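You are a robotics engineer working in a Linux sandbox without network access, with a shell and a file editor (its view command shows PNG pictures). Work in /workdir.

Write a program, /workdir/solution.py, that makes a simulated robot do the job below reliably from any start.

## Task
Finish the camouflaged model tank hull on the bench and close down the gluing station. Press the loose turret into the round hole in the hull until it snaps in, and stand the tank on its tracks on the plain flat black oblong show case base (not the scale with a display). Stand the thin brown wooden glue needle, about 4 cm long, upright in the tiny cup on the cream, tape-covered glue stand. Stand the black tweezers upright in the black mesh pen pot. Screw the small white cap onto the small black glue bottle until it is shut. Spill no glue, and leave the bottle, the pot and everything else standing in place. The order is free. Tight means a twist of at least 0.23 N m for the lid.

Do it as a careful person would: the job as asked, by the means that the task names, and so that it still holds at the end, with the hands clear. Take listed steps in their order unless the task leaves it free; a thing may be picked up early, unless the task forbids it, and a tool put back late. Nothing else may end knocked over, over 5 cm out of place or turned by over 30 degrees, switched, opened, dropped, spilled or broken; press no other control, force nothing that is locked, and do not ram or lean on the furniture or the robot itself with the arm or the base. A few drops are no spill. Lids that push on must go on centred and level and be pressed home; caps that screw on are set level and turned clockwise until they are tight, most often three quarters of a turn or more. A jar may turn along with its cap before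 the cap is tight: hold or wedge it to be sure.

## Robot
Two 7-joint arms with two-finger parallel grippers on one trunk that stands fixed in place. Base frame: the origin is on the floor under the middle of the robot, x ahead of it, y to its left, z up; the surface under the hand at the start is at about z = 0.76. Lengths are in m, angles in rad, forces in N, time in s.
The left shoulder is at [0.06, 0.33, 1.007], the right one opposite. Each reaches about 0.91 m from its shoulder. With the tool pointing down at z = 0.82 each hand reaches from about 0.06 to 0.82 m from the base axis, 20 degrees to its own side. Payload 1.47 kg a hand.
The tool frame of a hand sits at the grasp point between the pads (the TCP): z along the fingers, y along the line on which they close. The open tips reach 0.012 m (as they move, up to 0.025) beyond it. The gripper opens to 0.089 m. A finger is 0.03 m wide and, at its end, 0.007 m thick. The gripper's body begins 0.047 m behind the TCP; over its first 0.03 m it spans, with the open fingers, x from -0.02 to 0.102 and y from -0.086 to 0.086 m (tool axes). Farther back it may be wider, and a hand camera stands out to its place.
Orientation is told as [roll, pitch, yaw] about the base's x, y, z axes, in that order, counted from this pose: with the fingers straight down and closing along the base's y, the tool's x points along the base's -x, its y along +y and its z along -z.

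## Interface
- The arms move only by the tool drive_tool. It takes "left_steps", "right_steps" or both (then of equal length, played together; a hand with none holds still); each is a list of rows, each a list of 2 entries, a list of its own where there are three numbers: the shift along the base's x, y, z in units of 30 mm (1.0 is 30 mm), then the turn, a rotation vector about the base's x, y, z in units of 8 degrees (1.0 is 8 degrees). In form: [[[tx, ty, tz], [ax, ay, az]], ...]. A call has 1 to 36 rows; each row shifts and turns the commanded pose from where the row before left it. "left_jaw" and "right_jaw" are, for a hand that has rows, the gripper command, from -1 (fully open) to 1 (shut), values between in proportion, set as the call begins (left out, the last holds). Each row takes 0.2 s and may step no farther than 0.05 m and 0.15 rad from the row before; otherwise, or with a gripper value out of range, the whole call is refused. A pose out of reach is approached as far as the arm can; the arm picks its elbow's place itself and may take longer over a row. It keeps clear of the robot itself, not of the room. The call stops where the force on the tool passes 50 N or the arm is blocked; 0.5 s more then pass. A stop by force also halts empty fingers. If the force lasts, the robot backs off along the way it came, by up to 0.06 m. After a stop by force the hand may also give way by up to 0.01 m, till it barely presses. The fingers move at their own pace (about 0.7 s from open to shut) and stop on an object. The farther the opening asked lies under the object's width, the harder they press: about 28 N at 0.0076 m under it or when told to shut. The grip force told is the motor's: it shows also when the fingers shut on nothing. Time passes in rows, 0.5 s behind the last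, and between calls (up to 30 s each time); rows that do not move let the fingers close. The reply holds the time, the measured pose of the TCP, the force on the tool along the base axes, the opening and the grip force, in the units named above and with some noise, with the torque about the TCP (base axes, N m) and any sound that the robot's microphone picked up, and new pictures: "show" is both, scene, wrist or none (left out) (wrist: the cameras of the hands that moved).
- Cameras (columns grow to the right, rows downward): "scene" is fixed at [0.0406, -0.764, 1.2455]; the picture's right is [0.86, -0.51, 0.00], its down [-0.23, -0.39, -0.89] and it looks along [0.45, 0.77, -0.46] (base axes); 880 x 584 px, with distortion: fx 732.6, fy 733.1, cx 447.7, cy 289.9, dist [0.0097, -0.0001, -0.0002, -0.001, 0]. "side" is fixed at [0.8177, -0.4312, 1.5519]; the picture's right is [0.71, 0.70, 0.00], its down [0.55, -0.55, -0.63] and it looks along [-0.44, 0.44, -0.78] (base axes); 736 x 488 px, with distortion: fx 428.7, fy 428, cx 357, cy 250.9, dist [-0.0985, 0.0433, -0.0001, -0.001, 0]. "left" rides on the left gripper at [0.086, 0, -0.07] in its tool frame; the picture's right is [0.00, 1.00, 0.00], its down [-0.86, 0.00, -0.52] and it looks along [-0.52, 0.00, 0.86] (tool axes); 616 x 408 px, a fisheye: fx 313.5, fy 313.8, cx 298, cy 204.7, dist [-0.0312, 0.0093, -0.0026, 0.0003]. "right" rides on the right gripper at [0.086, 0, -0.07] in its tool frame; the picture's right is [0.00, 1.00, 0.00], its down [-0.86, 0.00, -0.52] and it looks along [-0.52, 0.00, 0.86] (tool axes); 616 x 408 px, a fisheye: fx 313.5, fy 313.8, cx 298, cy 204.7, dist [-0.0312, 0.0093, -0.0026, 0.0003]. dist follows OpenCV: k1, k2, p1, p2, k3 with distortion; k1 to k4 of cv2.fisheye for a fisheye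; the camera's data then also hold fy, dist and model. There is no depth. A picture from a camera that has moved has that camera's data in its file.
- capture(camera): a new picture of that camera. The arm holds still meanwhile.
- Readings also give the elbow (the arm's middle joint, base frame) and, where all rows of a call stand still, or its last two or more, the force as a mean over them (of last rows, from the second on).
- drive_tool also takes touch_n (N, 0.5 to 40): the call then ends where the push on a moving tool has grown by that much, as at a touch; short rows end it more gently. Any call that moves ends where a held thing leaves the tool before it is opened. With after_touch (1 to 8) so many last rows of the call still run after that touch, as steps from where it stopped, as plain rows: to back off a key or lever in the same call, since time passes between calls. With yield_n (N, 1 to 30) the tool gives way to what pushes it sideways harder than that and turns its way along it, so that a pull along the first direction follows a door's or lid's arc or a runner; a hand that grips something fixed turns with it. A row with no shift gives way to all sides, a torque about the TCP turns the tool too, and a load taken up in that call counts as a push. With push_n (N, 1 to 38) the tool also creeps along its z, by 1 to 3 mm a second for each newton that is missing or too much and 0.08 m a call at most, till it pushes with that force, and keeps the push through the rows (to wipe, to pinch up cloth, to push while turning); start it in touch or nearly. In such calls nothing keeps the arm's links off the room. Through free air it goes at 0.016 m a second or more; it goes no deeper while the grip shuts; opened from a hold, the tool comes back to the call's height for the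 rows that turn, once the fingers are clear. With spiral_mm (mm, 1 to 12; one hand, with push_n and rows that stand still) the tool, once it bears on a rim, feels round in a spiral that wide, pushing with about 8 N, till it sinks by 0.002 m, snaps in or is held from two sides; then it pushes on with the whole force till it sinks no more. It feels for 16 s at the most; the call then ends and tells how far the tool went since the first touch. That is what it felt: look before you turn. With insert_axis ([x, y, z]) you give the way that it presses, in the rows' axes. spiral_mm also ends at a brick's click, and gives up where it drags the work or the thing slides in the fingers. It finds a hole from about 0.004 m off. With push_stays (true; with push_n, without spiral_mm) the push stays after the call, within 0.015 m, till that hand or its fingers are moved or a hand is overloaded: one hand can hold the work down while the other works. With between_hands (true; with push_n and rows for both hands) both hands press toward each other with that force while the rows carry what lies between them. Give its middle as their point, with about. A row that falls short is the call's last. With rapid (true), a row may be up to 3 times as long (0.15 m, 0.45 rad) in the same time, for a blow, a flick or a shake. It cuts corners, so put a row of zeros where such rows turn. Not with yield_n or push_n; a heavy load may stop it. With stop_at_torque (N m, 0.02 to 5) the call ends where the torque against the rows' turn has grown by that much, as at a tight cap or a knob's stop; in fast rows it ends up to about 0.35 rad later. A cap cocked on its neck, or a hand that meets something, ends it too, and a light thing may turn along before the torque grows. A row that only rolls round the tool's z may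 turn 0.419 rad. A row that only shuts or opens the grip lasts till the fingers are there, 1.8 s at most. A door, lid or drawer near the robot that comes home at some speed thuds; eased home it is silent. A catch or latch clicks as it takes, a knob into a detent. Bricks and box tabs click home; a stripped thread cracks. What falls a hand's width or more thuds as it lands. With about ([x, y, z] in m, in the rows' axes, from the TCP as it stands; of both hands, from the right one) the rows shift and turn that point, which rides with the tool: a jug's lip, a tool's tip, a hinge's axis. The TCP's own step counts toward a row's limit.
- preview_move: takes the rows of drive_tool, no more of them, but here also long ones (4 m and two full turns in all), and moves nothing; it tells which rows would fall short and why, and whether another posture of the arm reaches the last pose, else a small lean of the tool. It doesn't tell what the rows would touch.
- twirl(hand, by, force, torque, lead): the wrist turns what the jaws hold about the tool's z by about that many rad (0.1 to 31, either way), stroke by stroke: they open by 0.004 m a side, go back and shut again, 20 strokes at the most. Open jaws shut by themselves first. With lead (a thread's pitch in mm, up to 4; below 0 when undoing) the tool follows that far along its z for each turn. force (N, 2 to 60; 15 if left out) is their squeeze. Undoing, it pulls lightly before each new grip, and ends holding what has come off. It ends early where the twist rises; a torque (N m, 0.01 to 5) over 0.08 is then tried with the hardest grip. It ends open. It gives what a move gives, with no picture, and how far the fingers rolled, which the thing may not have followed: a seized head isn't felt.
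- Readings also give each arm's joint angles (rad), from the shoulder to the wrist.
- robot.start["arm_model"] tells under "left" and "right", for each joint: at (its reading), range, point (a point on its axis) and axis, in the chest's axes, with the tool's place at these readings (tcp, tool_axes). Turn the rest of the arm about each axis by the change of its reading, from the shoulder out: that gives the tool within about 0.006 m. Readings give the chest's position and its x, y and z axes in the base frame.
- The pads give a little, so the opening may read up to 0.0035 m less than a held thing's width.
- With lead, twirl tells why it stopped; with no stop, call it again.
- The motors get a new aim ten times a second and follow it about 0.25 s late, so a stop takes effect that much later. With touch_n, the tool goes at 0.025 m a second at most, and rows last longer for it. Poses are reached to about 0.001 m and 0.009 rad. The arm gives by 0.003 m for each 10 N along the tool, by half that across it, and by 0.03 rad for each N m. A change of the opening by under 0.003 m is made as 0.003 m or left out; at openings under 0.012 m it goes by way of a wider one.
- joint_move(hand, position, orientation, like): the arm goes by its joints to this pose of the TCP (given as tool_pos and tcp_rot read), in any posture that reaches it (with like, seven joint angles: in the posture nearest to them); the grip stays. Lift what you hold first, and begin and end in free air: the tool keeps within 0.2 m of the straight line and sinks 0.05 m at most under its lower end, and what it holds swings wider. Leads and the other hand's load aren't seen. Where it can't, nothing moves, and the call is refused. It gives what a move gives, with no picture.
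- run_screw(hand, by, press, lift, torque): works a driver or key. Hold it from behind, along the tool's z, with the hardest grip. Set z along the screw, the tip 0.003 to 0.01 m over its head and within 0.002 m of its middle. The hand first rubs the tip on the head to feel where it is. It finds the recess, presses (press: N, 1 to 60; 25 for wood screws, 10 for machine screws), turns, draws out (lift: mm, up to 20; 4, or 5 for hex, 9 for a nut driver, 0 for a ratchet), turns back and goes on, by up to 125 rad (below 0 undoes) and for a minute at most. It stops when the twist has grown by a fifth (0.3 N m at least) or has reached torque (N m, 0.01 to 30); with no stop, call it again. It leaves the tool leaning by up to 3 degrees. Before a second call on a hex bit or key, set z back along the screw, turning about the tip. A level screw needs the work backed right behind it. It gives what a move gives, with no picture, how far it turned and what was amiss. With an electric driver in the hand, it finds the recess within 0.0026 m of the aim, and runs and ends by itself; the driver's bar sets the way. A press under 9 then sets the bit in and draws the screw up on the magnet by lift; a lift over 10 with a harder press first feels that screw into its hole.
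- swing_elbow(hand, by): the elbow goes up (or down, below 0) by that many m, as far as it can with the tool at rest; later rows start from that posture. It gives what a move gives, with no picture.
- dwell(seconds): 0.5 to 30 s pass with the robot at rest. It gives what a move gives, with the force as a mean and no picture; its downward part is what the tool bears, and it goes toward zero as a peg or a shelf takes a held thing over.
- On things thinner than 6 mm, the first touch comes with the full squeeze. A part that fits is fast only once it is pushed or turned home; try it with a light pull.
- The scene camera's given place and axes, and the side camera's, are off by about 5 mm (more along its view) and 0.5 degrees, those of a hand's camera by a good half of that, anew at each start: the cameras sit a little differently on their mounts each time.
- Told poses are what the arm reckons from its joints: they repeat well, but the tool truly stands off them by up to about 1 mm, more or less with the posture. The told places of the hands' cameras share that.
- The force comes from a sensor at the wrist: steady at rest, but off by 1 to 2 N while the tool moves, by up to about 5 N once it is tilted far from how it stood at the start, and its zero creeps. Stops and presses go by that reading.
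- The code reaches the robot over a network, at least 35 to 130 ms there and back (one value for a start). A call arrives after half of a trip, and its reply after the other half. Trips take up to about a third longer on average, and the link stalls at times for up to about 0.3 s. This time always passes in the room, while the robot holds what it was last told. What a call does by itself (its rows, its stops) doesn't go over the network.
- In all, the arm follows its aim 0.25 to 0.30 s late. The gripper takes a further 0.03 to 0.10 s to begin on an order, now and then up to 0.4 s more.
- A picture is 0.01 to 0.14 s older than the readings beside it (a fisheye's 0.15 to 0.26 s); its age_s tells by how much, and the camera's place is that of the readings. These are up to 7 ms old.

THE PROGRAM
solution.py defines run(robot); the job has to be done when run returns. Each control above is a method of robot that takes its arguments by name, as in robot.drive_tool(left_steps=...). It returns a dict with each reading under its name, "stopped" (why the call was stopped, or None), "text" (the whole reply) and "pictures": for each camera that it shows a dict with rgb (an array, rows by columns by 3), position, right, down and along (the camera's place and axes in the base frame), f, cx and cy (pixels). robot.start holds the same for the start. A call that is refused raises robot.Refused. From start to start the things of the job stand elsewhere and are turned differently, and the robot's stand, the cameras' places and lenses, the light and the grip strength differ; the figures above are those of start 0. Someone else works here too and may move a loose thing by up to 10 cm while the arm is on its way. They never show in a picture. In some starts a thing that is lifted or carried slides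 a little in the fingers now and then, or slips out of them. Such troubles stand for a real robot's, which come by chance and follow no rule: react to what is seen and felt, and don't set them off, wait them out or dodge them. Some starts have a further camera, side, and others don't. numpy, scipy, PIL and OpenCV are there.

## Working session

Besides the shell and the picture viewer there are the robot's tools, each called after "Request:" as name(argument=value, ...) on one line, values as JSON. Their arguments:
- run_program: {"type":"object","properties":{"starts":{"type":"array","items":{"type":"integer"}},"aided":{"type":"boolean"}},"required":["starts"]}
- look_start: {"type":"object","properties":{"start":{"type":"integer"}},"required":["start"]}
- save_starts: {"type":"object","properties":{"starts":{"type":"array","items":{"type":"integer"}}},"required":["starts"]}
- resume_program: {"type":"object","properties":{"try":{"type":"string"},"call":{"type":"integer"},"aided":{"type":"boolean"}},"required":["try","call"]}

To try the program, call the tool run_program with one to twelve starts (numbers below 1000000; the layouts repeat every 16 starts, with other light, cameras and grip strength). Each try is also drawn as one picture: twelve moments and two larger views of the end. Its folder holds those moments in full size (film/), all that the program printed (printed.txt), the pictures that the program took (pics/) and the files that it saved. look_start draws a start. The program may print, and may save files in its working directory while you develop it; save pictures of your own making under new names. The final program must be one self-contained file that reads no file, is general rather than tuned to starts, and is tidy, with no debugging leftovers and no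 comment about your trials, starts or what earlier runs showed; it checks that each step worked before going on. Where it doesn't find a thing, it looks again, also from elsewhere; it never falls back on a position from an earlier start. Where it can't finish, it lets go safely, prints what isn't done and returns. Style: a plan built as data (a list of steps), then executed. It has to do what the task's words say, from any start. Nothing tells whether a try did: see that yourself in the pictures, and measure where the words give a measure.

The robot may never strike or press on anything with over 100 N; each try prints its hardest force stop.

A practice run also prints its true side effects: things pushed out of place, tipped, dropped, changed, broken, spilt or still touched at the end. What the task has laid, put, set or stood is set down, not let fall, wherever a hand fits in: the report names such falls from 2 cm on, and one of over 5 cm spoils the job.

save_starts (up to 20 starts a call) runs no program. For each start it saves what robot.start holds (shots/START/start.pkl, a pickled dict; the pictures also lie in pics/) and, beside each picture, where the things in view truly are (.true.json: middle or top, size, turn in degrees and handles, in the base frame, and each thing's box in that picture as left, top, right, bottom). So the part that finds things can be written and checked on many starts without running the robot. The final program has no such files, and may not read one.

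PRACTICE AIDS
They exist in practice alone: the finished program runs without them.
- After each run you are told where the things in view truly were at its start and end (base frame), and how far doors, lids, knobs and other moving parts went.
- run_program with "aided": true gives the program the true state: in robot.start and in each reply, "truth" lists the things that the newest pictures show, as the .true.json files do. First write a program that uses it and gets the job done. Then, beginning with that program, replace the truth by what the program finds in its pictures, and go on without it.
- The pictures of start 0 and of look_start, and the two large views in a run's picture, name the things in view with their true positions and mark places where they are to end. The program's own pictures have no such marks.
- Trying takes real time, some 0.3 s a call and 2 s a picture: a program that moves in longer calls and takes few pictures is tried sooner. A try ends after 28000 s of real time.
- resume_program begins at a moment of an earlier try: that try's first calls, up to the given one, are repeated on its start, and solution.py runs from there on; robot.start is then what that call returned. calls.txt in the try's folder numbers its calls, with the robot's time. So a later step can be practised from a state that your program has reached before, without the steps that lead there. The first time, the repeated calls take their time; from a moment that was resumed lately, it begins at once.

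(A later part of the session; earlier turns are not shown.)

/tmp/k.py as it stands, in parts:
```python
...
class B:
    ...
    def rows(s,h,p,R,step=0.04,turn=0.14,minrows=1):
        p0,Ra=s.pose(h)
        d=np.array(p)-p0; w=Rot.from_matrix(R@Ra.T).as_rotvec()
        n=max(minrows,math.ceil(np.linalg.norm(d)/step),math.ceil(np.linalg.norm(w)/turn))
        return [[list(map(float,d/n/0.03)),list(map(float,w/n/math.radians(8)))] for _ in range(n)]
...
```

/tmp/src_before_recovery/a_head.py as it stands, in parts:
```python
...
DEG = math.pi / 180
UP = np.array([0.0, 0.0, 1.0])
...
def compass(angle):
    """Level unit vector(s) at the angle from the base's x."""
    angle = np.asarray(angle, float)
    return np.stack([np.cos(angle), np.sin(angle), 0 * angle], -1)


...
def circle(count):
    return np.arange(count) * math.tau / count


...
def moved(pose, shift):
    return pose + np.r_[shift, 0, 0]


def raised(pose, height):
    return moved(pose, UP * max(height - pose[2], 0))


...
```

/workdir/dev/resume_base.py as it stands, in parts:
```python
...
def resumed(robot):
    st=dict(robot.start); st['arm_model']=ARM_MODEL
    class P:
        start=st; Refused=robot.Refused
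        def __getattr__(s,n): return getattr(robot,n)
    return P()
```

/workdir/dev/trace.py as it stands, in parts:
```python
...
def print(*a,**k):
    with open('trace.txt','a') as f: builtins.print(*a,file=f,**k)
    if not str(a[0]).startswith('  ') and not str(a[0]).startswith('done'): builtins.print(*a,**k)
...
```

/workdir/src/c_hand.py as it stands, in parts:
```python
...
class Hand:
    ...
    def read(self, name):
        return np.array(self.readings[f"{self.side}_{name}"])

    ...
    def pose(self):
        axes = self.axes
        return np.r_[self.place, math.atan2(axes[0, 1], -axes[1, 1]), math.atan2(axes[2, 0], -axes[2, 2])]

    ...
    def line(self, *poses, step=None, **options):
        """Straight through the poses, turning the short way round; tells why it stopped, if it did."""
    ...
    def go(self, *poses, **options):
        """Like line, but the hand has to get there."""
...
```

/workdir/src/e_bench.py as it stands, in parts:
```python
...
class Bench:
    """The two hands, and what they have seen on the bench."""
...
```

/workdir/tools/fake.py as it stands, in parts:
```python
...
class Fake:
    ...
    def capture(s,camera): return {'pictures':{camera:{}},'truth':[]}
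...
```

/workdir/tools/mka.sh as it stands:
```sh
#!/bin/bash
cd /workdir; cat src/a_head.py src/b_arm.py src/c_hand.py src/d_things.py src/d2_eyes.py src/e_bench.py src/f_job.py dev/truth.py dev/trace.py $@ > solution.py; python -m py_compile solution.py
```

Request:
resume_program(try="runs/048_start33", call=213, aided=true)

```text
start 33: the program ran to its end; ended at 425 s after 58 calls; force stops 0; side effects: turret is still touched; picture: runs/051_start33/film.png
truly, at the start (base frame, m): model tank hull middle [0.353, 0.042, 0.771], turned -99.0 degrees; case top [0.33, 0.17, 0.772], turned -90.0 degrees; glue needle middle [0.273, 0.075, 0.762], turned -90.0 degrees; glue cup top [0.331, -0.091, 0.779], turned -90.0 degrees; black tweezers middle [0.227, -0.172, 0.764], turned 82.0 degrees; pen pot top [0.638, -0.321, 0.764], turned 98.0 degrees; lens glue bottle middle [0.622, -0.211, 0.796], turned 130.0 degrees; model stowage box middle [0.405, -0.02, 0.761], turned 20.0 degrees; show case middle [0.33, 0.17, 0.766], turned -90.0 degrees; foil snippet middle [0.416, -0.042, 0.76], its own corners [[0.408, -0.033, 0.76], [0.406, -0.049, 0.76], [0.424, -0.051, 0.76], [0.426, -0.035, 0.76]], 100% lying open; foil offcut middle [0.458, -0.049, 0.76], its own corners [[0.43, -0.009, 0.76], [0.439, -0.093, 0.76], [0.483, -0.089, 0.76], [0.485, -0.003, 0.76]], 100% lying open; grey turret tray middle [0.585, 0.165, 0.768], turned -90.0 degrees; foil snippet middle [0.415, -0.062, 0.76], its own corners [[0.405, -0.058, 0.76], [0.407, -0.07, 0.76], [0.425, -0.066, 0.76], [0.423, -0.054, 0.76]], 100% lying open; curing box power switch middle [0.495, -0.415, 0.866], turned to 8.0 degrees (shut 8.0, open -8.0); dusting brush middle [0.462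, 0.295, 0.765], turned -86.0 degrees; model turret middle [0.585, 0.217, 0.773], turned -89.0 degrees
truly, at the end (base frame, m): model tank hull middle [0.357, 0.041, 0.771], turned -97.0 degrees; case top [0.33, 0.17, 0.772], turned -90.0 degrees; glue needle middle [0.329, -0.091, 0.795], turned -111.0 degrees; glue cup top [0.331, -0.091, 0.779], turned -90.0 degrees; black tweezers middle [0.617, -0.307, 0.833], turned -31.0 degrees; pen pot top [0.638, -0.321, 0.764], turned 99.0 degrees; lens glue bottle middle [0.626, -0.21, 0.796], turned 121.0 degrees; model turret middle [0.324, 0.044, 0.799], turned -98.0 degrees; model stowage box middle [0.405, -0.02, 0.761], turned 20.0 degrees; foil snippet middle [0.416, -0.042, 0.76], its own corners [[0.408, -0.033, 0.76], [0.406, -0.049, 0.76], [0.424, -0.051, 0.76], [0.426, -0.035, 0.76]], 100% lying open; model road wheel middle [0.376, -0.077, 0.762], turned -69.0 degrees; foil snippet middle [0.415, -0.062, 0.76], its own corners [[0.405, -0.058, 0.76], [0.407, -0.07, 0.76], [0.425, -0.066, 0.76], [0.423, -0.054, 0.76]], 100% lying open; taped glue stand middle [0.327, -0.089, 0.779], turned -97.0 degrees; rolled tape scrap middle [0.362, -0.084, 0.762], turned 7.0 degrees; show case middle [0.33, 0.17, 0.766], turned -90.0 degrees; foil offcut middle [0.458, -0.049, 0.76], its own corners [[0.43, -0.009, 0.76], [0.439, -0.093, 0.76], [0.483, -0.089, 0.76], [0.485, -0.003, 0.76]], 100% lying open
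truly, parts that move: curing box power switch turns from 8 (shut) to -8 (open) degrees: 8 at the start, 8 to 8 on the way, 8 at the end; curing box start button slides from 0 (shut) to 4 (open) mm: -0 at the start, -0 to -0 on the way, -0 at the end; zero button slides from 0 (shut) to 4 (open) mm: -0 at the start, -0 to -0 on the way, -0 at the end; count button slides from 0 (shut) to 5 (open) mm: -0 at the start, -0 to -0 on the way, -0 at the end; curing box drawer slides from 0 (shut) to 150 (open) mm: 0 at the start, 0 to 0 on the way, 0 at the end; black tweezers leaf turns from 0 (shut) to 2 (open) degrees: -0 at the start, -0 to 1.7 on the way, -0 at the end; fume fan switch turns from 8 (shut) to -8 (open) degrees: 8 at the start, 8 to 8 on the way, 8 at the end; fan rotor turns from 0 (shut) to 360 (open) degrees: 0 at the start, 0 to 0 on the way, 0 at the end
05] ([-2.1  3.6 11.2] [0.19 0.02 0.05]) contact 8.5 at 22 gap 0.0356
r4 a120 up [-1.1  2.9  0.3] at [-1.   2.7  0.2] F [-1.7  3.2 16.4] M [ 0.2  -0.05  0.04] ([-1.8  3.2 16.4] [ 0.2  -0.04  0.04]) contact 8.8 at 43 gap 0.0356
r4 a180 up [-2.8  0.8  0.2] at [-1.4 -0.2 -1.2] F [ 0.5  4.5 18.8] M [ 0.25 -0.14  0.  ] ([-0.5  4.8 19.9] [ 0.31 -0.08  0.04]) contact 8.7 at 40 gap 0.0356
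r4 a240 up [-5.2 -2.3 -3.1] at [-5.  -2.8 -3.3] F [-2.2  5.5 18.1] M [-0.08 -0.06  0.  ] ([-2.5  5.5 18.3] [-0.04 -0.09  0.03]) contact 15.9 at -63 gap 0.0356
r4 a300 up [-0.4 -4.2 -3.3] at [ 0.2 -4.7 -3.6] F [-5.6  3.9 18.7] M [ 0.02  0.   -0.02] ([-5.8  4.1 19. ] [ 0.05  0.01 -0.02]) contact 11.0 at -31 gap 0.0356
TRUTH [([0.355, 0.036, 0.771], -98.0, 0), ([0.324, 0.041, 0.796], -98.0, 15)]
r2 a  0 up [ 2.1  0.5 -3.3] at [ 2.4  0.7 -3.3] F [-4.7  1.4 14.1] M [ 0.01 -0.01 -0.01] ([-5.   1.5 14.4] [ 0.04  0.01 -0.01]) contact 11.8 at -12 gap 0.0356
r2 a 60 up [ 1.2  2.8 -2.9] at [ 2.2  1.5 -3.4] F [-2.4  2.2 12.4] M [0.05 0.   0.01] ([-2.5  2.3 12.6] [0.08 0.02 0.02]) contact 6.3 at -14 gap 0.0356
r2 a120 up [-2.1  3.1 -2.4] at [-1.2  2.2 -3.1] F [-2.1  2.5 11.1] M [-0.01  0.03  0.  ] ([-2.3  2.7 11.1] [ 0.    0.02 -0.01]) contact 8.7 at -68 gap 0.0356
r2 a180 up [-2.7  0.2 -1.9] at [-2.1 -0.3 -2.1] F [-1.8  1.8 10.3] M [-0.05  0.03 -0.01] ([-2.1  2.  10.7] [-0.05  0.07 -0.02]) contact 10.6 at -76 gap 0.0356
r2 a240 up [-2.4 -0.1 -2.1] at [-1.  -1.4 -2.4] F [-2.5  2.8 11.1] M [-0.04  0.03 -0.03] ([-2.8  3.  11.8] [-0.02  0.08 -0.03]) contact 12.7 at -69 gap 0.0356
r2 a300 up [-0.3 -1.  -2.3] at [ 1.  -2.  -2.7] F [-2.5  1.8 10. ] M [-0.06 -0.05 -0.01] ([-2.8  2.1 10.6] [-0.09 -0.05  0.01]) contact 17.5 at -42 gap 0.0356
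TRUTH [([0.358, 0.04, 0.771], -97.0, 0), ([0.325, 0.043, 0.799], -98.0, 18)]
r1 a  0 up [ 0.5  0.9 -2.5] at [ 1.3  0.3 -2.8] F [-1.   2.2  9.7] M [-0.04 -0.09  0.02] ([-1.   2.4  9.6] [-0.05 -0.11  0.04]) contact 17.0 at -42 gap 0.0356
r1 a 90 up [-0.5  1.4 -2.1] at [ 0.3  0.5 -2.2] F [-1.2  2.1 10.4] M [0.11 0.03 0.03] ([-1.5  2.4 10.9] [0.12 0.03 0.04]) contact 4.0 at 80 gap 0.0356
r1 a180 up [-2.5  1.7 -2. ] at [-1.6  0.8 -2.5] F [-2.6  2.8 11.3] M [0.11 0.03 0.03] ([-2.7  3.  11.7] [0.11 0.05 0.03]) contact 5.0 at 21 gap 0.0356
r1 a270 up [-0.7 -1.1 -2.2] at [-0.2 -1.6 -2.4] F [-2.2  2.1 10.8] M [-0.03  0.09 -0.02] ([-2.4  2.2 11. ] [-0.03  0.12 -0.02]) contact 9.2 at -100 gap 0.0356
TRUTH [([0.357, 0.041, 0.771], -97.0, 0), ([0.324, 0.044, 0.799], -98.0, 19)]
```

```bash
cd /workdir; cat > dev/e24.py <<'E'

def run(robot):
    bench=Bench(resumed(robot)); hand=bench.hands[0]
    def hull():
        T={t['name']:t for t in robot.capture(camera='scene')['truth']}; T.update({t['name']:t for t in robot.capture(camera='left')['truth']})
        print('  TRUTH'[2:],[(T[n]['centre'],T[n]['yaw'],T[n]['tilt']) for n in ('model tank hull','model turret') if n in T])
    hull(); rim=hand.place[2]; pose=hand.pose; c=np.array([0.3484,0.0426,rim])
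    hand.go(raised(pose,rim+0.003)); F0,M0=hand.read('wrist_force'),hand.read('moment'); print('free',F0,M0)
    for r,n in((0.004,4),(0.002,6),(0.001,6),(0,2)):
        for a in circle(n):
            p=np.r_[c+r*compass(a),pose[3:]]
            hand.line(raised(pose,rim+0.003),raised(p,rim+0.003)); up=hand.place; pose=p; F0,M0=hand.read('wrist_force'),hand.read('moment')
            hand.line(moved(p,-UP*0.0015),step=0.0025)
            F,M=hand.read('wrist_force')-F0,hand.read('moment')-M0; h=-0.032; F[2]+=1e-6
            x,y=(h*F[0]-M[1])/F[2],(h*F[1]+M[0])/F[2]
            print('r%.0f a%3.0f up %s at %s F %s M %s contact %.1f at %.0f'%(r*1e3,a/DEG,np.round((up-c)*1e3,1),np.round((hand.place-c)*1e3,1),np.round(F,1),np.round(M,2),math.hypot(x,y)*1e3,math.atan2(y,x)/DEG))
        hull()
E
tools/mka.sh dev/resume_base.py dev/e24.py
```

```text
(no output)
```

Request:
resume_program(try="runs/048_start33", call=213, aided=true)

```text
start 33: the program ran to its end; ended at 412 s after 47 calls; force stops 0; side effects: turret is still touched; picture: runs/052_start33/film.png
truly, at the start (base frame, m): model tank hull middle [0.353, 0.042, 0.771], turned -99.0 degrees; case top [0.33, 0.17, 0.772], turned -90.0 degrees; glue needle middle [0.273, 0.075, 0.762], turned -90.0 degrees; glue cup top [0.331, -0.091, 0.779], turned -90.0 degrees; black tweezers middle [0.227, -0.172, 0.764], turned 82.0 degrees; pen pot top [0.638, -0.321, 0.764], turned 98.0 degrees; lens glue bottle middle [0.622, -0.211, 0.796], turned 130.0 degrees; model stowage box middle [0.405, -0.02, 0.761], turned 20.0 degrees; show case middle [0.33, 0.17, 0.766], turned -90.0 degrees; foil snippet middle [0.416, -0.042, 0.76], its own corners [[0.408, -0.033, 0.76], [0.406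, -0.049, 0.76], [0.424, -0.051, 0.76], [0.426, -0.035, 0.76]], 100% lying open; foil offcut middle [0.458, -0.049, 0.76], its own corners [[0.43, -0.009, 0.76], [0.439, -0.093, 0.76], [0.483, -0.089, 0.76], [0.485, -0.003, 0.76]], 100% lying open; grey turret tray middle [0.585, 0.165, 0.768], turned -90.0 degrees; foil snippet middle [0.415, -0.062, 0.76], its own corners [[0.405, -0.058, 0.76], [0.407, -0.07, 0.76], [0.425, -0.066, 0.76], [0.423, -0.054, 0.76]], 100% lying open; curing box power switch middle [0.495, -0.415, 0.866], turned to 8.0 degrees (shut 8.0, open -8.0); dusting brush middle [0.462, 0.295, 0.765], turned -86.0 degrees; model turret middle [0.585, 0.217, 0.773], turned -89.0 degrees
truly, at the end (base frame, m): model tank hull middle [0.353, 0.042, 0.771], turned -99.0 degrees; case top [0.33, 0.17, 0.772], turned -90.0 degrees; glue needle middle [0.329, -0.091, 0.795], turned -111.0 degrees; glue cup top [0.331, -0.091, 0.779], turned -90.0 degrees; black tweezers middle [0.617, -0.307, 0.833], turned -31.0 degrees; pen pot top [0.638, -0.321, 0.764], turned 99.0 degrees; lens glue bottle middle [0.626, -0.21, 0.796], turned 121.0 degrees; model turret middle [0.322, 0.045, 0.791], turned -97.0 degrees; model stowage box middle [0.405, -0.02, 0.761], turned 20.0 degrees; foil snippet middle [0.416, -0.042, 0.76], its own corners [[0.408, -0.033, 0.76], [0.406, -0.049, 0.76], [0.424, -0.051, 0.76], [0.426, -0.035, 0.76]], 100% lying open; model road wheel middle [0.376, -0.077, 0.762], turned -69.0 degrees; foil snippet middle [0.415, -0.062, 0.76], its own corners [[0.405, -0.058, 0.76], [0.407, -0.07, 0.76], [0.425, -0.066, 0.76], [0.423, -0.054, 0.76]], 100% lying open; taped glue stand middle [0.327, -0.089, 0.779], turned -97.0 degrees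; show case middle [0.33, 0.17, 0.766], turned -90.0 degrees; rolled tape scrap middle [0.362, -0.084, 0.762], turned 7.0 degrees; foil offcut middle [0.458, -0.049, 0.76], its own corners [[0.43, -0.009, 0.76], [0.439, -0.093, 0.76], [0.483, -0.089, 0.76], [0.485, -0.003, 0.76]], 100% lying open
truly, parts that move: curing box power switch turns from 8 (shut) to -8 (open) degrees: 8 at the start, 8 to 8 on the way, 8 at the end
TRUTH [([0.353, 0.042, 0.771], -99.0, 0), ([0.321, 0.04, 0.791], -97.0, 1)]
free [0.3 0.  0. ] [-0.01  0.04  0.01]
r4 a  0 up [4.4 0.3 3. ] at [4.1 0.2 0.2] F [-0.5  0.2  1.9] M [-0.01 -0.04  0.  ] contact 30.7 at -16
r4 a 90 up [-0.3  4.   3.3] at [-0.3  3.6  0.2] F [-1.   0.8  4.4] M [ 0.03 -0.01  0.01] contact 9.6 at 6
r4 a180 up [-4.  -0.1  2.9] at [-3.4  0.1  0. ] F [-0.3  0.1  3. ] M [0.04 0.05 0.  ] contact 18.2 at 138
r4 a270 up [-0.4 -3.8  3. ] at [-0.5 -4.   0.1] F [-0.5  0.3  2.9] M [ 0.03 -0.01  0.  ] contact 11.4 at 38
TRUTH [([0.353, 0.042, 0.771], -99.0, 0), ([0.322, 0.041, 0.791], -97.0, 1)]
r2 a  0 up [1.5 0.2 3.7] at [ 1.   0.5 -0.9] F [-0.1  0.2  0.3] M [-0.04  0.    0.  ] contact 155.0 at -86
r2 a 60 up [0.8 1.3 3.6] at [ 0.4  1.6 -1.6] F [ 0.  -0.1  0.3] M [-0.01  0.01  0.  ] contact 40.3 at -146
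r2 a120 up [-1.2  1.8  3.1] at [-0.8  1.8  0. ] F [-0.3  0.5  2.9] M [-0.02  0.02  0.  ] contact 12.9 at -106
r2 a180 up [-2.  -0.3  4. ] at [-2.  -0.5  0. ] F [-0.3  0.3  3.3] M [0.01 0.01 0.  ] contact 0.2 at 135
r2 a240 up [-1.  -2.2  3.8] at [-0.9 -2.3  0.1] F [-0.5  0.3  2.9] M [-0.01 -0.02  0.  ] contact 14.1 at -29
r2 a300 up [ 0.9 -1.5  3. ] at [ 1.  -1.8  0.2] F [-0.3 -0.2  2.2] M [0.07 0.   0.01] contact 35.0 at 83
TRUTH [([0.353, 0.042, 0.771], -99.0, 0), ([0.324, 0.044, 0.791], -97.0, 1)]
r1 a  0 up [1.2 0.  3.4] at [ 1.  -0.3  0.1] F [-0.9  0.8  3.1] M [-0.03 -0.02  0.  ] contact 23.9 at -49
r1 a 60 up [0.7 0.6 3.3] at [ 0.2  1.3 -0.9] F [ 0.3 -0.2 -0.1] M [0.03 0.05 0.01] contact 698.4 at -31
r1 a120 up [-0.2  0.5  3.9] at [-1.1  1.4 -0.1] F [-0.9 -0.2  2.2] M [ 0.06 -0.02  0.02] contact 37.5 at 54
r1 a180 up [-1.3 -0.2  3.2] at [-1.  -0.1 -0.3] F [-0.2  0.8  2. ] M [-0.05  0.06  0.  ] contact 46.3 at -125
r1 a240 up [-0.5 -1.1  4.3] at [-0.6 -1.  -0.1] F [-0.4  0.4  2.4] M [0.   0.01 0.  ] contact 5.5 at -78
r1 a300 up [ 0.5 -1.4  3.8] at [ 0.7 -1.5  0.2] F [0.1 0.  2. ] M [0.   0.05 0.01] contact 26.6 at 180
TRUTH [([0.353, 0.042, 0.771], -99.0, 0), ([0.323, 0.044, 0.791], -97.0, 2)]
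r0 a  0 up [-0.4  0.2  3.5] at [-0.2  0.1 -0.2] F [-0.2  0.3  2. ] M [-0.04  0.02  0.  ] contact 25.7 at -105
r0 a180 up [-0.3 -0.6  3.4] at [-0.6  0.1 -0.4] F [0.1 0.  2.2] M [-0.02  0.08  0.01] contact 38.9 at -166
TRUTH [([0.353, 0.042, 0.771], -99.0, 0), ([0.322, 0.045, 0.791], -97.0, 2)]
```

```bash
cd /workdir; head -8 runs/052_start33/printed.txt
```

```text
TRUTH [([0.353, 0.042, 0.771], -99.0, 0), ([0.321, 0.04, 0.791], -97.0, 1)]
free [0.3 0.  0. ] [-0.01  0.04  0.01]
r4 a  0 up [4.4 0.3 3. ] at [4.1 0.2 0.2] F [-0.5  0.2  1.9] M [-0.01 -0.04  0.  ] contact 30.7 at -16
r4 a 90 up [-0.3  4.   3.3] at [-0.3  3.6  0.2] F [-1.   0.8  4.4] M [ 0.03 -0.01  0.01] contact 9.6 at 6
r4 a180 up [-4.  -0.1  2.9] at [-3.4  0.1  0. ] F [-0.3  0.1  3. ] M [0.04 0.05 0.  ] contact 18.2 at 138
r4 a270 up [-0.4 -3.8  3. ] at [-0.5 -4.   0.1] F [-0.5  0.3  2.9] M [ 0.03 -0.01  0.  ] contact 11.4 at 38
TRUTH [([0.353, 0.042, 0.771], -99.0, 0), ([0.322, 0.041, 0.791], -97.0, 1)]
r2 a  0 up [1.5 0.2 3.7] at [ 1.   0.5 -0.9] F [-0.1  0.2  0.3] M [-0.04  0.    0.  ] contact 155.0 at -86
```

```bash
cd /workdir; grep -n "" runs/048_start32/calls.txt | awk -F'[: ]' '$3>95 && $3<105' | cut -d: -f2 | tr '\n' ';'; cat > dev/e24.py <<'E'

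def run(robot):
    bench=Bench(resumed(robot)); hand=bench.hands[1]
    def hull():
        T={t['name']:t for t in robot.capture(camera='scene')['truth']}; T.update({t['name']:t for t in robot.capture(camera='right')['truth']})
        print('  TRUTH'[2:],[(T[n]['centre'],T[n]['yaw'],T[n]['tilt']) for n in ('lens glue bottle','lid') if n in T])
    hull(); rim=hand.place[2]; pose=hand.pose; c=np.array([0.6644,-0.0877,rim]); rows=[]
    hand.go(raised(pose,rim+0.003))
    for y in np.arange(-2,3)*0.0008:
        for x in np.arange(-2,3)*0.0008:
            p=np.r_[c+[x,y,0],pose[3:]]
            hand.line(raised(pose,rim+0.003),raised(p,rim+0.003)); pose=p; F0=hand.read('wrist_force')
            hand.line(moved(p,-UP*0.002),step=0.0025)
            rows.append('(%.1f %.1f z%.1f F%.1f)'%(*(hand.place-c)*1e3,(hand.read('wrist_force')-F0)[2]))
        print(*rows[-5:])
    hull()
E
tools/mka.sh dev/resume_base.py dev/e24.py
```

```text
57 97.6 s drive_tool;58 98.8 s drive_tool;59 100.9 s drive_tool;60 102.1 s drive_tool;61 103.2 s drive_tool;62 104.4 s drive_tool;
```

```bash
cd /workdir; ls; wc -l src/*.py; cat src/a_head.py; cat src/f_job.py
```

```text
__pycache__
dev
pics
runs
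shots
solution.py
src
start0
tools
view
  116 src/a_head.py
  172 src/b_arm.py
  343 src/c_hand.py
  359 src/d2_eyes.py
   60 src/d_things.py
  162 src/e_bench.py
  470 src/f_job.py
 1682 total
"""Finish the model tank and close down the gluing station.

A tool pose is the array (x, y, z, heading, tilt).  The jaws always close along a level line.  The
heading is the compass direction of the hand's camera side; the tilt is 0 with the fingers straight
down and grows as the camera side rises.  Lengths are in m, angles in rad.
"""
import math
import warnings
from dataclasses import dataclass, replace
from functools import lru_cache

import cv2
import numpy as np
from scipy import ndimage
from scipy.optimize import least_squares
from scipy.spatial.transform import Rotation

BENCH = 0.76            # height of the bench top
CLUTTER = 0.779         # only the fingers go below this height
AIRY = 1.0              # height at which an arm may change its posture
WIDE_OPEN = 0.0888
DEG = math.pi / 180
UP = np.array([0.0, 0.0, 1.0])


class Setback(Exception):
    """A step did not work; the message says how that showed."""


class Slip(Setback):
    """A thing has left the fingers."""


class Missing(Setback):
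    """The things with these names could not be found."""

    def __str__(self):
        return "nowhere to be seen: " + ", ".join(self.args)


# ------------------------------------------------------------------------------------- geometry

def norm(v, **kw):
    return np.linalg.norm(v, axis=-1, **kw)


def wrap(angle):
    return (angle + math.pi) % math.tau - math.pi


def compass(angle):
    """Level unit vector(s) at the angle from the base's x."""
    angle = np.asarray(angle, float)
    return np.stack([np.cos(angle), np.sin(angle), 0 * angle], -1)


def bearing(v):
    return math.atan2(v[1], v[0])


def circle(count):
    return np.arange(count) * math.tau / count


def level(p, z):
    return np.array([p[0], p[1], z])


def turn(axis, angle):
    """Rotation matrices about the coordinate axis with this index."""
    angle = np.asarray(angle, float)
    i, j = (axis + 1) % 3, (axis + 2) % 3
    m = np.zeros(angle.shape + (3, 3))
    m[..., axis, axis] = 1
    m[..., i, i] = m[..., j, j] = np.cos(angle)
    m[..., j, i] = np.sin(angle)
    m[..., i, j] = -m[..., j, i]
    return m


def tool_axes(pose):
    return turn(2, pose[..., 3]) @ turn(1, -pose[..., 4]) * [1, -1, -1]


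def pose_for(point, heading, tilt=0.0, spot=(0.0, 0.0, 0.0)):
    """The pose that brings a spot, given in tool axes, to the point."""
    pose = np.array([*point, heading, tilt], float)
    pose[:3] -= tool_axes(pose) @ spot
    return pose


def moved(pose, shift):
    return pose + np.r_[shift, 0, 0]


def raised(pose, height):
    return moved(pose, UP * max(height - pose[2], 0))


def between(keys, count):
    """The keys (next to last axis) joined by straight lines of so many steps each."""
    keys = np.asarray(keys, float)
    share = np.arange(1, count + 1)[:, None] / count
    legs = keys[..., :-1, None, :] + share * np.diff(keys, axis=-2)[..., None, :]
    return np.concatenate([keys[..., :1, :], legs.reshape(*keys.shape[:-2], -1, keys.shape[-1])], -2)


def oblong(length, width, start=None):
    """Corners of a rectangle along x, centred unless its start is given."""
    x = -length / 2 if start is None else start
    return np.array([[x, -width / 2], [x + length, -width / 2], [x + length, width / 2], [x, width / 2]])


def disc(radius, count=24):
    return radius * compass(circle(count))[:, :2]


# ------------------------------------------------------------------------- taking and carrying

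CAP_WIDTH, TURRET_WIDTH = 0.0172, 0.0335
PEG_PLAY, PEG_LENGTH = 0.0012, 0.0048       # of the turret in its hole
TIGHT = 0.29                                # N m; the cap needs 0.23
TIP = 0.0252                                # from the TCP to the ends of the nearly shut fingers


@dataclass
class Grip:
    """How a thing is taken.  The lowest corner of the fingertips goes to the point (along, up) of the thing."""
    along: float
    up: float
    slants: list                            # (heading from the thing's direction, tilt, cost)
    gap: float
    width: float                            # the opening when it is held
    bite: float = None                      # if the fingers feel for the bench: how far they press on after that
    pitch: float = 0.0                      # by how much the thing is tipped toward the heading before it is put down
    groping: float = math.inf


def spare(along, width, bite, headings=(0, math.pi), up=0.0):
    """A grip that feels its way down, whatever lies under the thing or beside it."""
    slants = [(heading, tilt * DEG, 4) for heading in headings for tilt in (25, -25, 38, -38)]
    return Grip(along, up, slants, width + 0.008, width, bite, groping=5)


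def tipping(along, width, headings, pitch=90 * DEG):
    """A grip from the side, by which the thing can be tipped over."""
    return Grip(along, 0.002, [(heading, 66 * DEG, 0) for heading in headings], width + 0.012, width, pitch=pitch)


UPRIGHT = [(0, 0, 0), (math.pi, 0, 0)]
BY_THE_TAIL = [(0, tilt * DEG, 0) for tilt in (50, 38, 25, 12, 0)] + [(math.pi, -tilt * DEG, 0) for tilt in (25, 12, 0)]

# For each form, the grip by which the thing is taken for its job.
GRIPS = {
    "cap": [Grip(0, 0.004, [(heading, 0, 0) for heading in circle(12)], 0.033, CAP_WIDTH)],
    "turret": [Grip(0, 0.0075, UPRIGHT, 0.042, TURRET_WIDTH)],
    "tank": [Grip(0, DECK + 0.002, UPRIGHT, 0.046, TURRET_WIDTH)],
    "tweezers": [Grip(-0.056, 0, BY_THE_TAIL, 0.02, 0.0028, -0.0005)],
    "flat tweezers": [Grip(-0.056, 0, BY_THE_TAIL, 0.02, 0.0082, 0.001)],
    "needle": [Grip(0.0008, 0, [(0, 63 * DEG, 0), (0, 57 * DEG, 2.5), (0, 49 * DEG, 5)], 0.0135, 0.0035, 0.003)],
}

# And those by which it is laid out afresh if that won't do.
TURRET_SPARES = [spare(-0.004, TURRET_WIDTH, -0.004, up=-0.004), spare(0.055, 0.003, -0.002, up=-0.004)]
SPARE_GRIPS = {
    "cap": [spare(0, CAP_WIDTH, -0.003, circle(12))],
    "lying cap": [tipping(-0.005, CAP_WIDTH, [0]), spare(0, CAP_WIDTH, -0.002)],
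    "upturned cap": [tipping(0, CAP_WIDTH, circle(12)), spare(0, CAP_WIDTH, -0.003, circle(12))],
    "turret": TURRET_SPARES,
    "turret on the hull": TURRET_SPARES,
    "upturned turret": [tipping(-0.002, TURRET_WIDTH, [math.pi], 108 * DEG), *TURRET_SPARES],
    "tank": [spare(0, TURRET_WIDTH, None, up=DECK + 0.002)],
    "tweezers": [spare(along, 0.0028, -0.0005) for along in (-0.035, -0.01, 0.015)],
    "flat tweezers": [spare(along, 0.0082, 0.001) for along in (-0.035, -0.015, 0.005)],
    "needle": [spare(0, 0.0035, 0.002)],
}


class Hold:
    """A thing in a hand, which took it by the grip at the pose."""

    def __init__(self, name, thing, grip, pose):
        across = tool_axes(pose)[:, 1]
        self.thing = replace(thing, place=thing.place + across * (across @ (pose[:3] - thing.point(grip.along))))
        self.name, self.grip, self.pose = name, grip, pose
        self.balls = np.c_[self.in_tool(self.thing.spread(BALLS[name][:, :3])), BALLS[name][:, 3]]

    def in_tool(self, points):
        return (points - self.pose[:3]) @ tool_axes(self.pose)

    def standing(self, point, angle):
        """The pose in which the thing's foot is at the point, turned to the angle."""
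        return Thing(point, angle).like(self.thing, self.pose)

    def on_end(self, along, up, point, heading, lean=0.0):
        """The pose in which the thing stands on its point (along, up), its top leaning back from the heading."""
        side = np.sign(math.cos(self.pose[3] - self.thing.angle))
        tilt = self.pose[4] - side * math.pi / 2 + lean
        return pose_for(point, heading, tilt, self.in_tool(self.thing.point(along, up)))

    def laid(self, point, angle):
        """The pose in which the thing, turned to the angle and tipped by the grip's pitch, comes down at the point."""
        pose = pose_for(point, self.standing(point, angle)[3], self.pose[4] - self.grip.pitch, self.in_tool(self.thing.place))
        balls = carried(self.balls, pose[:3], tool_axes(pose))
        return moved(pose, UP * (point[2] - min(balls[:, 2] - balls[:, 3])))

    def left_at(self, pose):
        """The thing as it will lie on the bench if it is let go at the pose."""
        foot = pose[:3] + tool_axes(pose) @ self.in_tool(self.thing.place)
        return Thing(level(foot, BENCH), pose[3] + (0 if self.grip.pitch else self.thing.angle - self.pose[3]), self.thing.form)


def pinching(point, heading, tilt):
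    """The pose that brings the lowest corner of the fingertips to the point."""
    return pose_for(point, heading, tilt, (-0.0148 * np.sign(tilt), 0, TIP))


def grip_ways(grips, thing, hands):
    ways = []
    for grip in grips.get(thing.form, []):
        for turned, tilt, cost in grip.slants:
            pose = pinching(thing.point(grip.along, grip.up), thing.angle + turned, tilt)
            poses = [overhead(thing.place, pose[3]), moved(pose, UP * 0.035), pose]
            ways += [Way(hand, poses, grip.gap, cost, grip, grip.groping) for hand in hands]
    return ways


def take(bench, name, way):
    """From the way's first pose, go down to the thing, which may lie on top of something, and shut the fingers."""
    hand, grip, (_, above, pose) = way.hand, way.grip, way.poses
    bench.forms[name] = FORMS.get(name, [name])
    hand.set_gap(way.gap)
    hand.go(above)
    hand.touch(pose if grip.bite is None else moved(pose, -UP * 0.004), 2.5)
    higher = max(hand.place[2] - pose[2] - 0.0015, 0)
    if higher > 0.027:
        raise Setback(f"the hand met something on its way down to the {name}")
    if grip.bite:
        hand.line(moved(hand.pose, -UP * grip.bite))
    hand.set_gap(0)
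    if not 0.5 < hand.gap / grip.width < 1.5:
        raise Setback(f"the fingers shut to {hand.gap:.4f} m, which is not the {name}")
    thing = bench.things.pop(name)
    hand.hold = Hold(name, replace(thing, place=thing.point(0, higher)), grip, hand.pose)


def fetch(bench, name, grips, placings, target=None):
    """Take the thing by a grip that suits one of the placings, after a look at their target; return the hand."""
    def onward(route):
        hand, pose, grip = route.way.hand, route.way.poses[-1], route.way.grip
        hold, room = Hold(name, bench.things[name], grip, pose), bench.room(name)
        ways = feasible(bench.room(name, target), cleared(room, placings(hand, hold), grip.width, hold.balls))
        direct = hand.direct_routes(room, ways, pose, route.trail[-1], grip.width, hold.balls)
        return (0 if direct else 15) + min((route.cost for route in direct or hand.joint_routes(room, ways)), default=math.inf)

    hands = bench.hands
    if target:
        hands = [bench.plan(grip_ways(grips, bench.things[name], hands), name, then=onward)[0].way.hand]
        bench.inspect(target, hands)
    way = bench.approach(name, lambda thing: grip_ways(grips, thing, hands), then=onward)
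    take(bench, name, way)
    return way.hand


def handy_places(bench, name):
    """Bare places near the thing at which it would be easy to take, with what speaks against each."""
    thing, room, bare = bench.things[name], bench.room(name), bareness(bench.views)
    grips = {thing.form: (GRIPS.get(thing.form) or SPARE_GRIPS[thing.form])[:1]}
    points = np.mgrid[0.2:0.7:0.01, -0.5:0.5:0.01, :1].reshape(3, -1).T + UP * BENCH
    free = np.minimum(bare(points), room.clearance(np.pad(points, ((0, 0), (0, 1)))[:, None]))
    costs = 10 * norm(points - thing.place) + penalty(free, 0.025, 0.06)
    places = []
    for _ in range(6):
        point, cost = points[costs.argmin()], costs.min()
        costs[norm(points - point) < 0.06] = np.inf
        for there in (Thing(point, thing.angle + turned, thing.form) for turned in circle(8)):
            cramped = penalty(min(bare(there.spread(BALLS[name][:, :3])) - BALLS[name][:, 3]), 0.002, 0.02)
            routes = [route for hand in bench.hands if np.isfinite(cost + cramped)
                      for route in hand.joint_routes(room, feasible(room, grip_ways(grips, there, [hand])))]
            if routes:
                places.append((cost + cramped + min(route.cost for route in routes), there))
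    return sorted(places, key=lambda place: place[0])[:16]


def lay_out(bench, name):
    """Move a thing that is hard to take as it lies to a handy place, tipping it over if it has to be."""
    def placings(hand, hold):
        poses = [(hold.laid(there.place, there.angle), cost) for cost, there in places]
        return [Way(hand, [moved(pose, UP * 0.03), pose], hold.grip.gap, cost) for pose, cost in poses]

    places = handy_places(bench, name)
    hand = fetch(bench, name, SPARE_GRIPS, placings)
    way = bench.reach(placings(hand, hand.hold))
    if not hand.touch(moved(way.poses[1], -UP * 0.015), 2):
        raise Setback(f"there was nothing under the {name}")
    bench.things[name] = hand.hold.left_at(hand.pose)
    release(hand, way.gap)


def carry(bench, name, target, placings):
    """Take the thing to the first pose of one of the placings at the target, and return that way."""
    def at_target(hand, hold):
        return placings(hand, hold, bench.things[target])

    bench.where(target)
    bench.park(bench.inspect(name, bench.hands))
    try:
        hand = fetch(bench, name, GRIPS, at_target, target)
    except Missing:
        raise
    except Setback as setback:
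        bench.stand_clear()
        lay_out(bench, name)
        raise Setback(f"{setback}, so the {name} has been laid out afresh") from None
    return bench.reach(at_target(hand, hand.hold), target)


def release(hand, gap):
    hand.hold = None
    hand.set_gap(gap)
    hand.go(moved(hand.pose, UP * 0.05))
    hand.set_gap(WIDE_OPEN)


def peck(hand, pose, play, depth):
    """Feel for a hole whose rim the load would meet at the pose: first on the rim, then where it is likeliest to be."""
    spots = np.mgrid[-4:4.1:0.25, -4:4.1:0.25, :1].reshape(3, -1).T * play
    chance = np.exp(-norm(spots) / play)
    near = norm(spots[:, None] - spots) < play
    rim, height, spot = pose[2], hand.place[2], tool_axes(pose)[:, 1] * 5 * play
    for _ in range(28):
        hand.go(raised(hand.pose, height), raised(moved(pose, spot), height))
        if not hand.touch(moved(pose, spot - UP * (depth + 0.008))):
            raise Setback(f"there was nothing under the {hand.hold.name}")
        if hand.place[2] < rim - 0.7 * depth:
            return
        rim = max(rim, hand.place[2])
        chance[norm((pose[:3] + spots - hand.place)[:, :2]) < play] *= 0.2
        height, spot = rim + 0.004, spots[(near @ chance).argmax()]
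    raise Setback(f"the {hand.hold.name} would not go in")


# ------------------------------------------------------------------------------------- the steps

def set_cap(bench):
    """Set the cap on the bottle's neck and turn it onto the thread."""
    stroke = 195 * DEG

    def placings(hand, hold, bottle):
        poses = [hold.standing(bottle.point(0, BOTTLE_TOP), angle) for angle in circle(12)]
        return [Way(hand, [moved(pose, UP * 0.02), pose, pose - [0, 0, 0.01, stroke, 0]], hold.grip.width) for pose in poses]

    way = carry(bench, "cap", "bottle", placings)
    hand = way.hand
    peck(hand, way.poses[1], 0.001, 0.01)
    hand.press([[0, 0, 0, 0, 0, -stroke / 24]] * 24, 18)
    release(hand, 0.033)
    return Thing(level(hand.place, BENCH))


def twist(hand, axis):
    """The clockwise moment on the hand about the upright line through the point."""
    return -hand.read("moment")[2] - np.cross(hand.place - axis, hand.read("wrist_force"))[2]


def wrench(hand, first, axis, stroke):
    """Turn the cap in strokes from the first pose; tells whether the hand on the bottle came to feel it tight."""
    for _ in range(12):
        hand.go(first)
        slack = twist(hand.other, axis)
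        hand.set_gap(0)
        if abs(hand.gap - CAP_WIDTH) > 0.002:
            return False
        for _ in range(6):
            hand.drive([[0, 0, 0, 0, 0, -stroke / 24]] * 4, about=(axis - hand.place).tolist())
            if twist(hand.other, axis) - slack > TIGHT:
                return True
        hand.set_gap(0.028)
    return False


def tighten_cap(bench):
    """One hand holds the bottle low down while the other turns the cap, stroke by stroke, till it is tight."""
    name, stroke = "capped bottle", 0.7

    def nip(bottle, up, heading, tilt):
        return pinching(bottle.point(0, up) + compass(heading) * 0.004 * np.sign(tilt), heading, tilt)

    def holdings(bottle):
        poses = [nip(bottle, 0.018, heading, tilt * DEG) for heading in circle(24) for tilt in (65, 58)]
        return [Way(hand, [overhead(bottle.place, pose[3], 0.22), moved(pose, UP * 0.07), pose], 0.04)
                for hand in bench.hands for pose in poses]

    def turnings(bottle, hands):
        ways = []
        for heading in circle(24):
            for tilt in np.array([-45, -35, -28, 42, 52, 62]) * DEG:
                first, last = (nip(bottle, 0.058, heading + side * stroke / 2, tilt) for side in (1, -1))
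                ways += [Way(hand, [moved(first, -tool_axes(first)[:, 2] * 0.05), first, last], 0.028) for hand in hands]
        return ways

    def partner_cost(route):
        costs, balls = partners[route.way.hand.other]
        holder = route.way.hand.balls(route.trail[-1], 0.027)
        return (costs + crowding(balls, holder).max(-1)).min() if len(costs) else math.inf

    partners = {}
    for hand in bench.hands:
        routes = hand.joint_routes(bench.room(), feasible(bench.room(name), turnings(bench.where(name), [hand])))
        partners[hand] = (np.array([route.cost for route in routes]),
                          np.array([hand.balls(route.trail[::4], 0.028) for route in routes]))
    way = bench.approach(name, holdings, then=partner_cost)
    holder, hand, bottle = way.hand, way.hand.other, bench.things[name]
    holder.set_gap(way.gap)
    holder.go(way.poses[1], moved(way.poses[2], UP * 0.025))
    if holder.touch(way.poses[2], 4) and holder.place[2] > way.poses[2][2] + 0.003:
        raise Setback("the hand met something on its way down to the bottle")
    holder.set_gap(0)
    if abs(holder.gap - 0.0265) > 0.003:
        raise Setback("the hand did not get hold of the bottle")
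    hand.set_gap(0.028)
    back, first, _ = bench.reach(turnings(bottle, [hand]), name).poses
    tight = wrench(hand, first, bottle.point(0, 0.068), stroke)
    hand.set_gap(0.028)
    hand.go(first, back)
    bench.park(hand)
    if not tight:
        raise Setback("the cap did not get tight")
    release(holder, 0.04)
    return bottle


def set_turret(bench):
    """Set the turret's peg into the hole, with the gun forward if the arm can."""
    def placings(hand, hold, hull):
        poses = [hold.standing(hull.point(0, DECK), hull.angle + turned) for turned in (0, math.pi)]
        return [Way(hand, [moved(pose, UP * 0.016), moved(pose, UP * 0.005)], hold.grip.width, cost) for pose, cost in zip(poses, (0, 3))]

    way = carry(bench, "turret", "hull", placings)
    peck(way.hand, moved(way.poses[1], -UP * 0.005), PEG_PLAY, PEG_LENGTH)
    release(way.hand, 0.046)
    return bench.things["hull"]


def press_turret(bench):
    """Press on the turret with the shut fingers, then lift it a little: once it has snapped in, the hull comes along."""
    way = bench.approach("tank", lambda tank: grip_ways(GRIPS, tank, bench.hands))
    hand, tank, (_, above, pose) = way.hand, bench.things["tank"], way.poses
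    for _ in range(3):
        hand.go(above)
        hand.set_gap(0)
        if not hand.touch(pose):
            raise Setback("there was no turret under the fingers")
        hand.press(np.zeros((12, 6)), 34)
        hand.go(above)
        unloaded = hand.lift()
        take(bench, "tank", way)
        bench.things["tank"], seat = tank, hand.pose
        hand.go(moved(seat, UP * 0.01))
        if unloaded - hand.lift() > 0.65:
            hand.touch(moved(seat, -UP * 0.002))
            release(hand, 0.046)
            return tank
        peck(hand, moved(pose, UP * PEG_LENGTH), PEG_PLAY, PEG_LENGTH)
        release(hand, 0.046)
    raise Setback("the turret did not snap in")


def stand_tank(bench):
    """Lift the tank by its turret and set it down in the middle of the show case base."""
    def placings(hand, hold, case):
        poses = [hold.standing(case.point(0, CASE_TOP), case.angle + turned) for turned in (0, math.pi)]
        return [Way(hand, [moved(pose, UP * 0.016), pose], hold.grip.width) for pose in poses]

    way = carry(bench, "tank", "case", placings)
    hand, pose = way.hand, way.poses[1]
    if not hand.touch(moved(pose, -UP * 0.008)):
        raise Setback("the tank did not come to stand on the base")
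    release(hand, 0.046)
    return bench.things["case"]


def stand_tweezers(bench):
    """Lower the tweezers, tips first, to the floor of the pot, and let them lean on its rim."""
    def placings(hand, hold, pot):
        return [Way(hand, [hold.on_end(0.07, 0.0045, pot.point(0, up) - compass(heading) * aside * np.sign(lean), heading, lean)
                           for aside, up in ((0, POT_TOP + 0.02), (0.011, POT_FLOOR))], 0.02)
                for heading in circle(12) for lean in (12 * DEG, -12 * DEG)]

    way = carry(bench, "tweezers", "pot", placings)
    hand, (above, pose) = way.hand, way.poses
    hand.go(pose + (above - pose) * 0.9, step=0.01)
    if not hand.touch(moved(pose, -UP * 0.01), 2) or hand.place[2] > pose[2] + 0.012:
        raise Setback("the tweezers did not come to the floor of the pot")
    release(hand, 0.02)
    return bench.things["pot"]


def stand_needle(bench):
    """Lower the needle, pin first, till it is just off the cup's floor, leaning a little toward the near rim."""
    def placings(hand, hold, cup):
        ways = []
        for heading in circle(24):
            for lean in (9 * DEG, -9 * DEG):
                toward = -compass(heading) * np.sign(lean)
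                tips = cup.point(0, CUP_DEPTH + 0.015), cup.point(0, CUP_DEPTH), cup.point(0, 0.002) + 0.001 * toward
                ways.append(Way(hand, [hold.on_end(0.0288, 0.001, tip, heading, lean) for tip in tips], 0.0135, 3 + 3 * toward[0]))
        return ways

    way = carry(bench, "needle", "cup", placings)
    way.hand.go(*way.poses[1:], step=0.008)
    release(way.hand, 0.0135)
    return bench.things["cup"]


@dataclass
class Step:
    """A step works on its target and returns where the result, which takes the target's place, has to show."""
    name: str
    do: callable
    target: str
    result: str
    needs: str = None                       # the step that has to be done first


PLAN = [
    Step("set the cap on the bottle", set_cap, "bottle", "capped bottle"),
    Step("screw the cap tight", tighten_cap, "capped bottle", "capped bottle", needs="set the cap on the bottle"),
    Step("stand the tweezers in the pen pot", stand_tweezers, "pot", "filled pot"),
    Step("stand the needle in the glue cup", stand_needle, "cup", "filled cup"),
    Step("set the turret into the hull", set_turret, "hull", "tank"),
    Step("press the turret home", press_turret, "tank", "tank", needs="set the turret into the hull"),
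    Step("stand the tank on the show case base", stand_tank, "case", "tank on its base", needs="press the turret home"),
]


def work(bench, step):
    """Do the step and check its result.

    A thing that slips on the way may still have come to where it belongs; only with the turret, that doesn't show.
    """
    try:
        expected = step.do(bench)
    except Slip as slip:
        if step.result == "tank":
            raise
        print(f"setback, {step.name}: {slip}")
        bench.stand_clear()
        expected = bench.things[step.target]
    bench.confirm(step.target, step.result, expected)


def attempt(bench, step, done):
    """Try the step once, keep the set of steps that are done up to date, and take the hands away."""
    bench.tried.clear()
    try:
        work(bench, step)
        done.add(step.name)
        print(f"done: {step.name}")
    except Setback as setback:
        print(f"setback, {step.name}: {setback}")
        bench.mishaps += bench.tried
        for earlier in PLAN:
            if isinstance(setback, Missing) and earlier.result in setback.args:
                done.discard(earlier.name)
                bench.things.pop(earlier.result, None)
    try:
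        bench.stand_clear()
    except Setback as setback:
        print(f"setback on standing clear: {setback}")


def run(robot):
    bench, done = Bench(robot), set()
    try:
        bench.search("curing box", "bottle", "pot", "case", "hull", "cup", "turret", "cap", "tweezers", "needle")
    except Setback as setback:
        print(f"setback on looking round: {setback}")
    for _ in range(3):
        for step in PLAN:
            for _ in range(3):
                if step.name not in done and (not step.needs or step.needs in done):
                    attempt(bench, step, done)
    for step in PLAN:
        if step.name not in done:
            print(f"not done: {step.name}")
```

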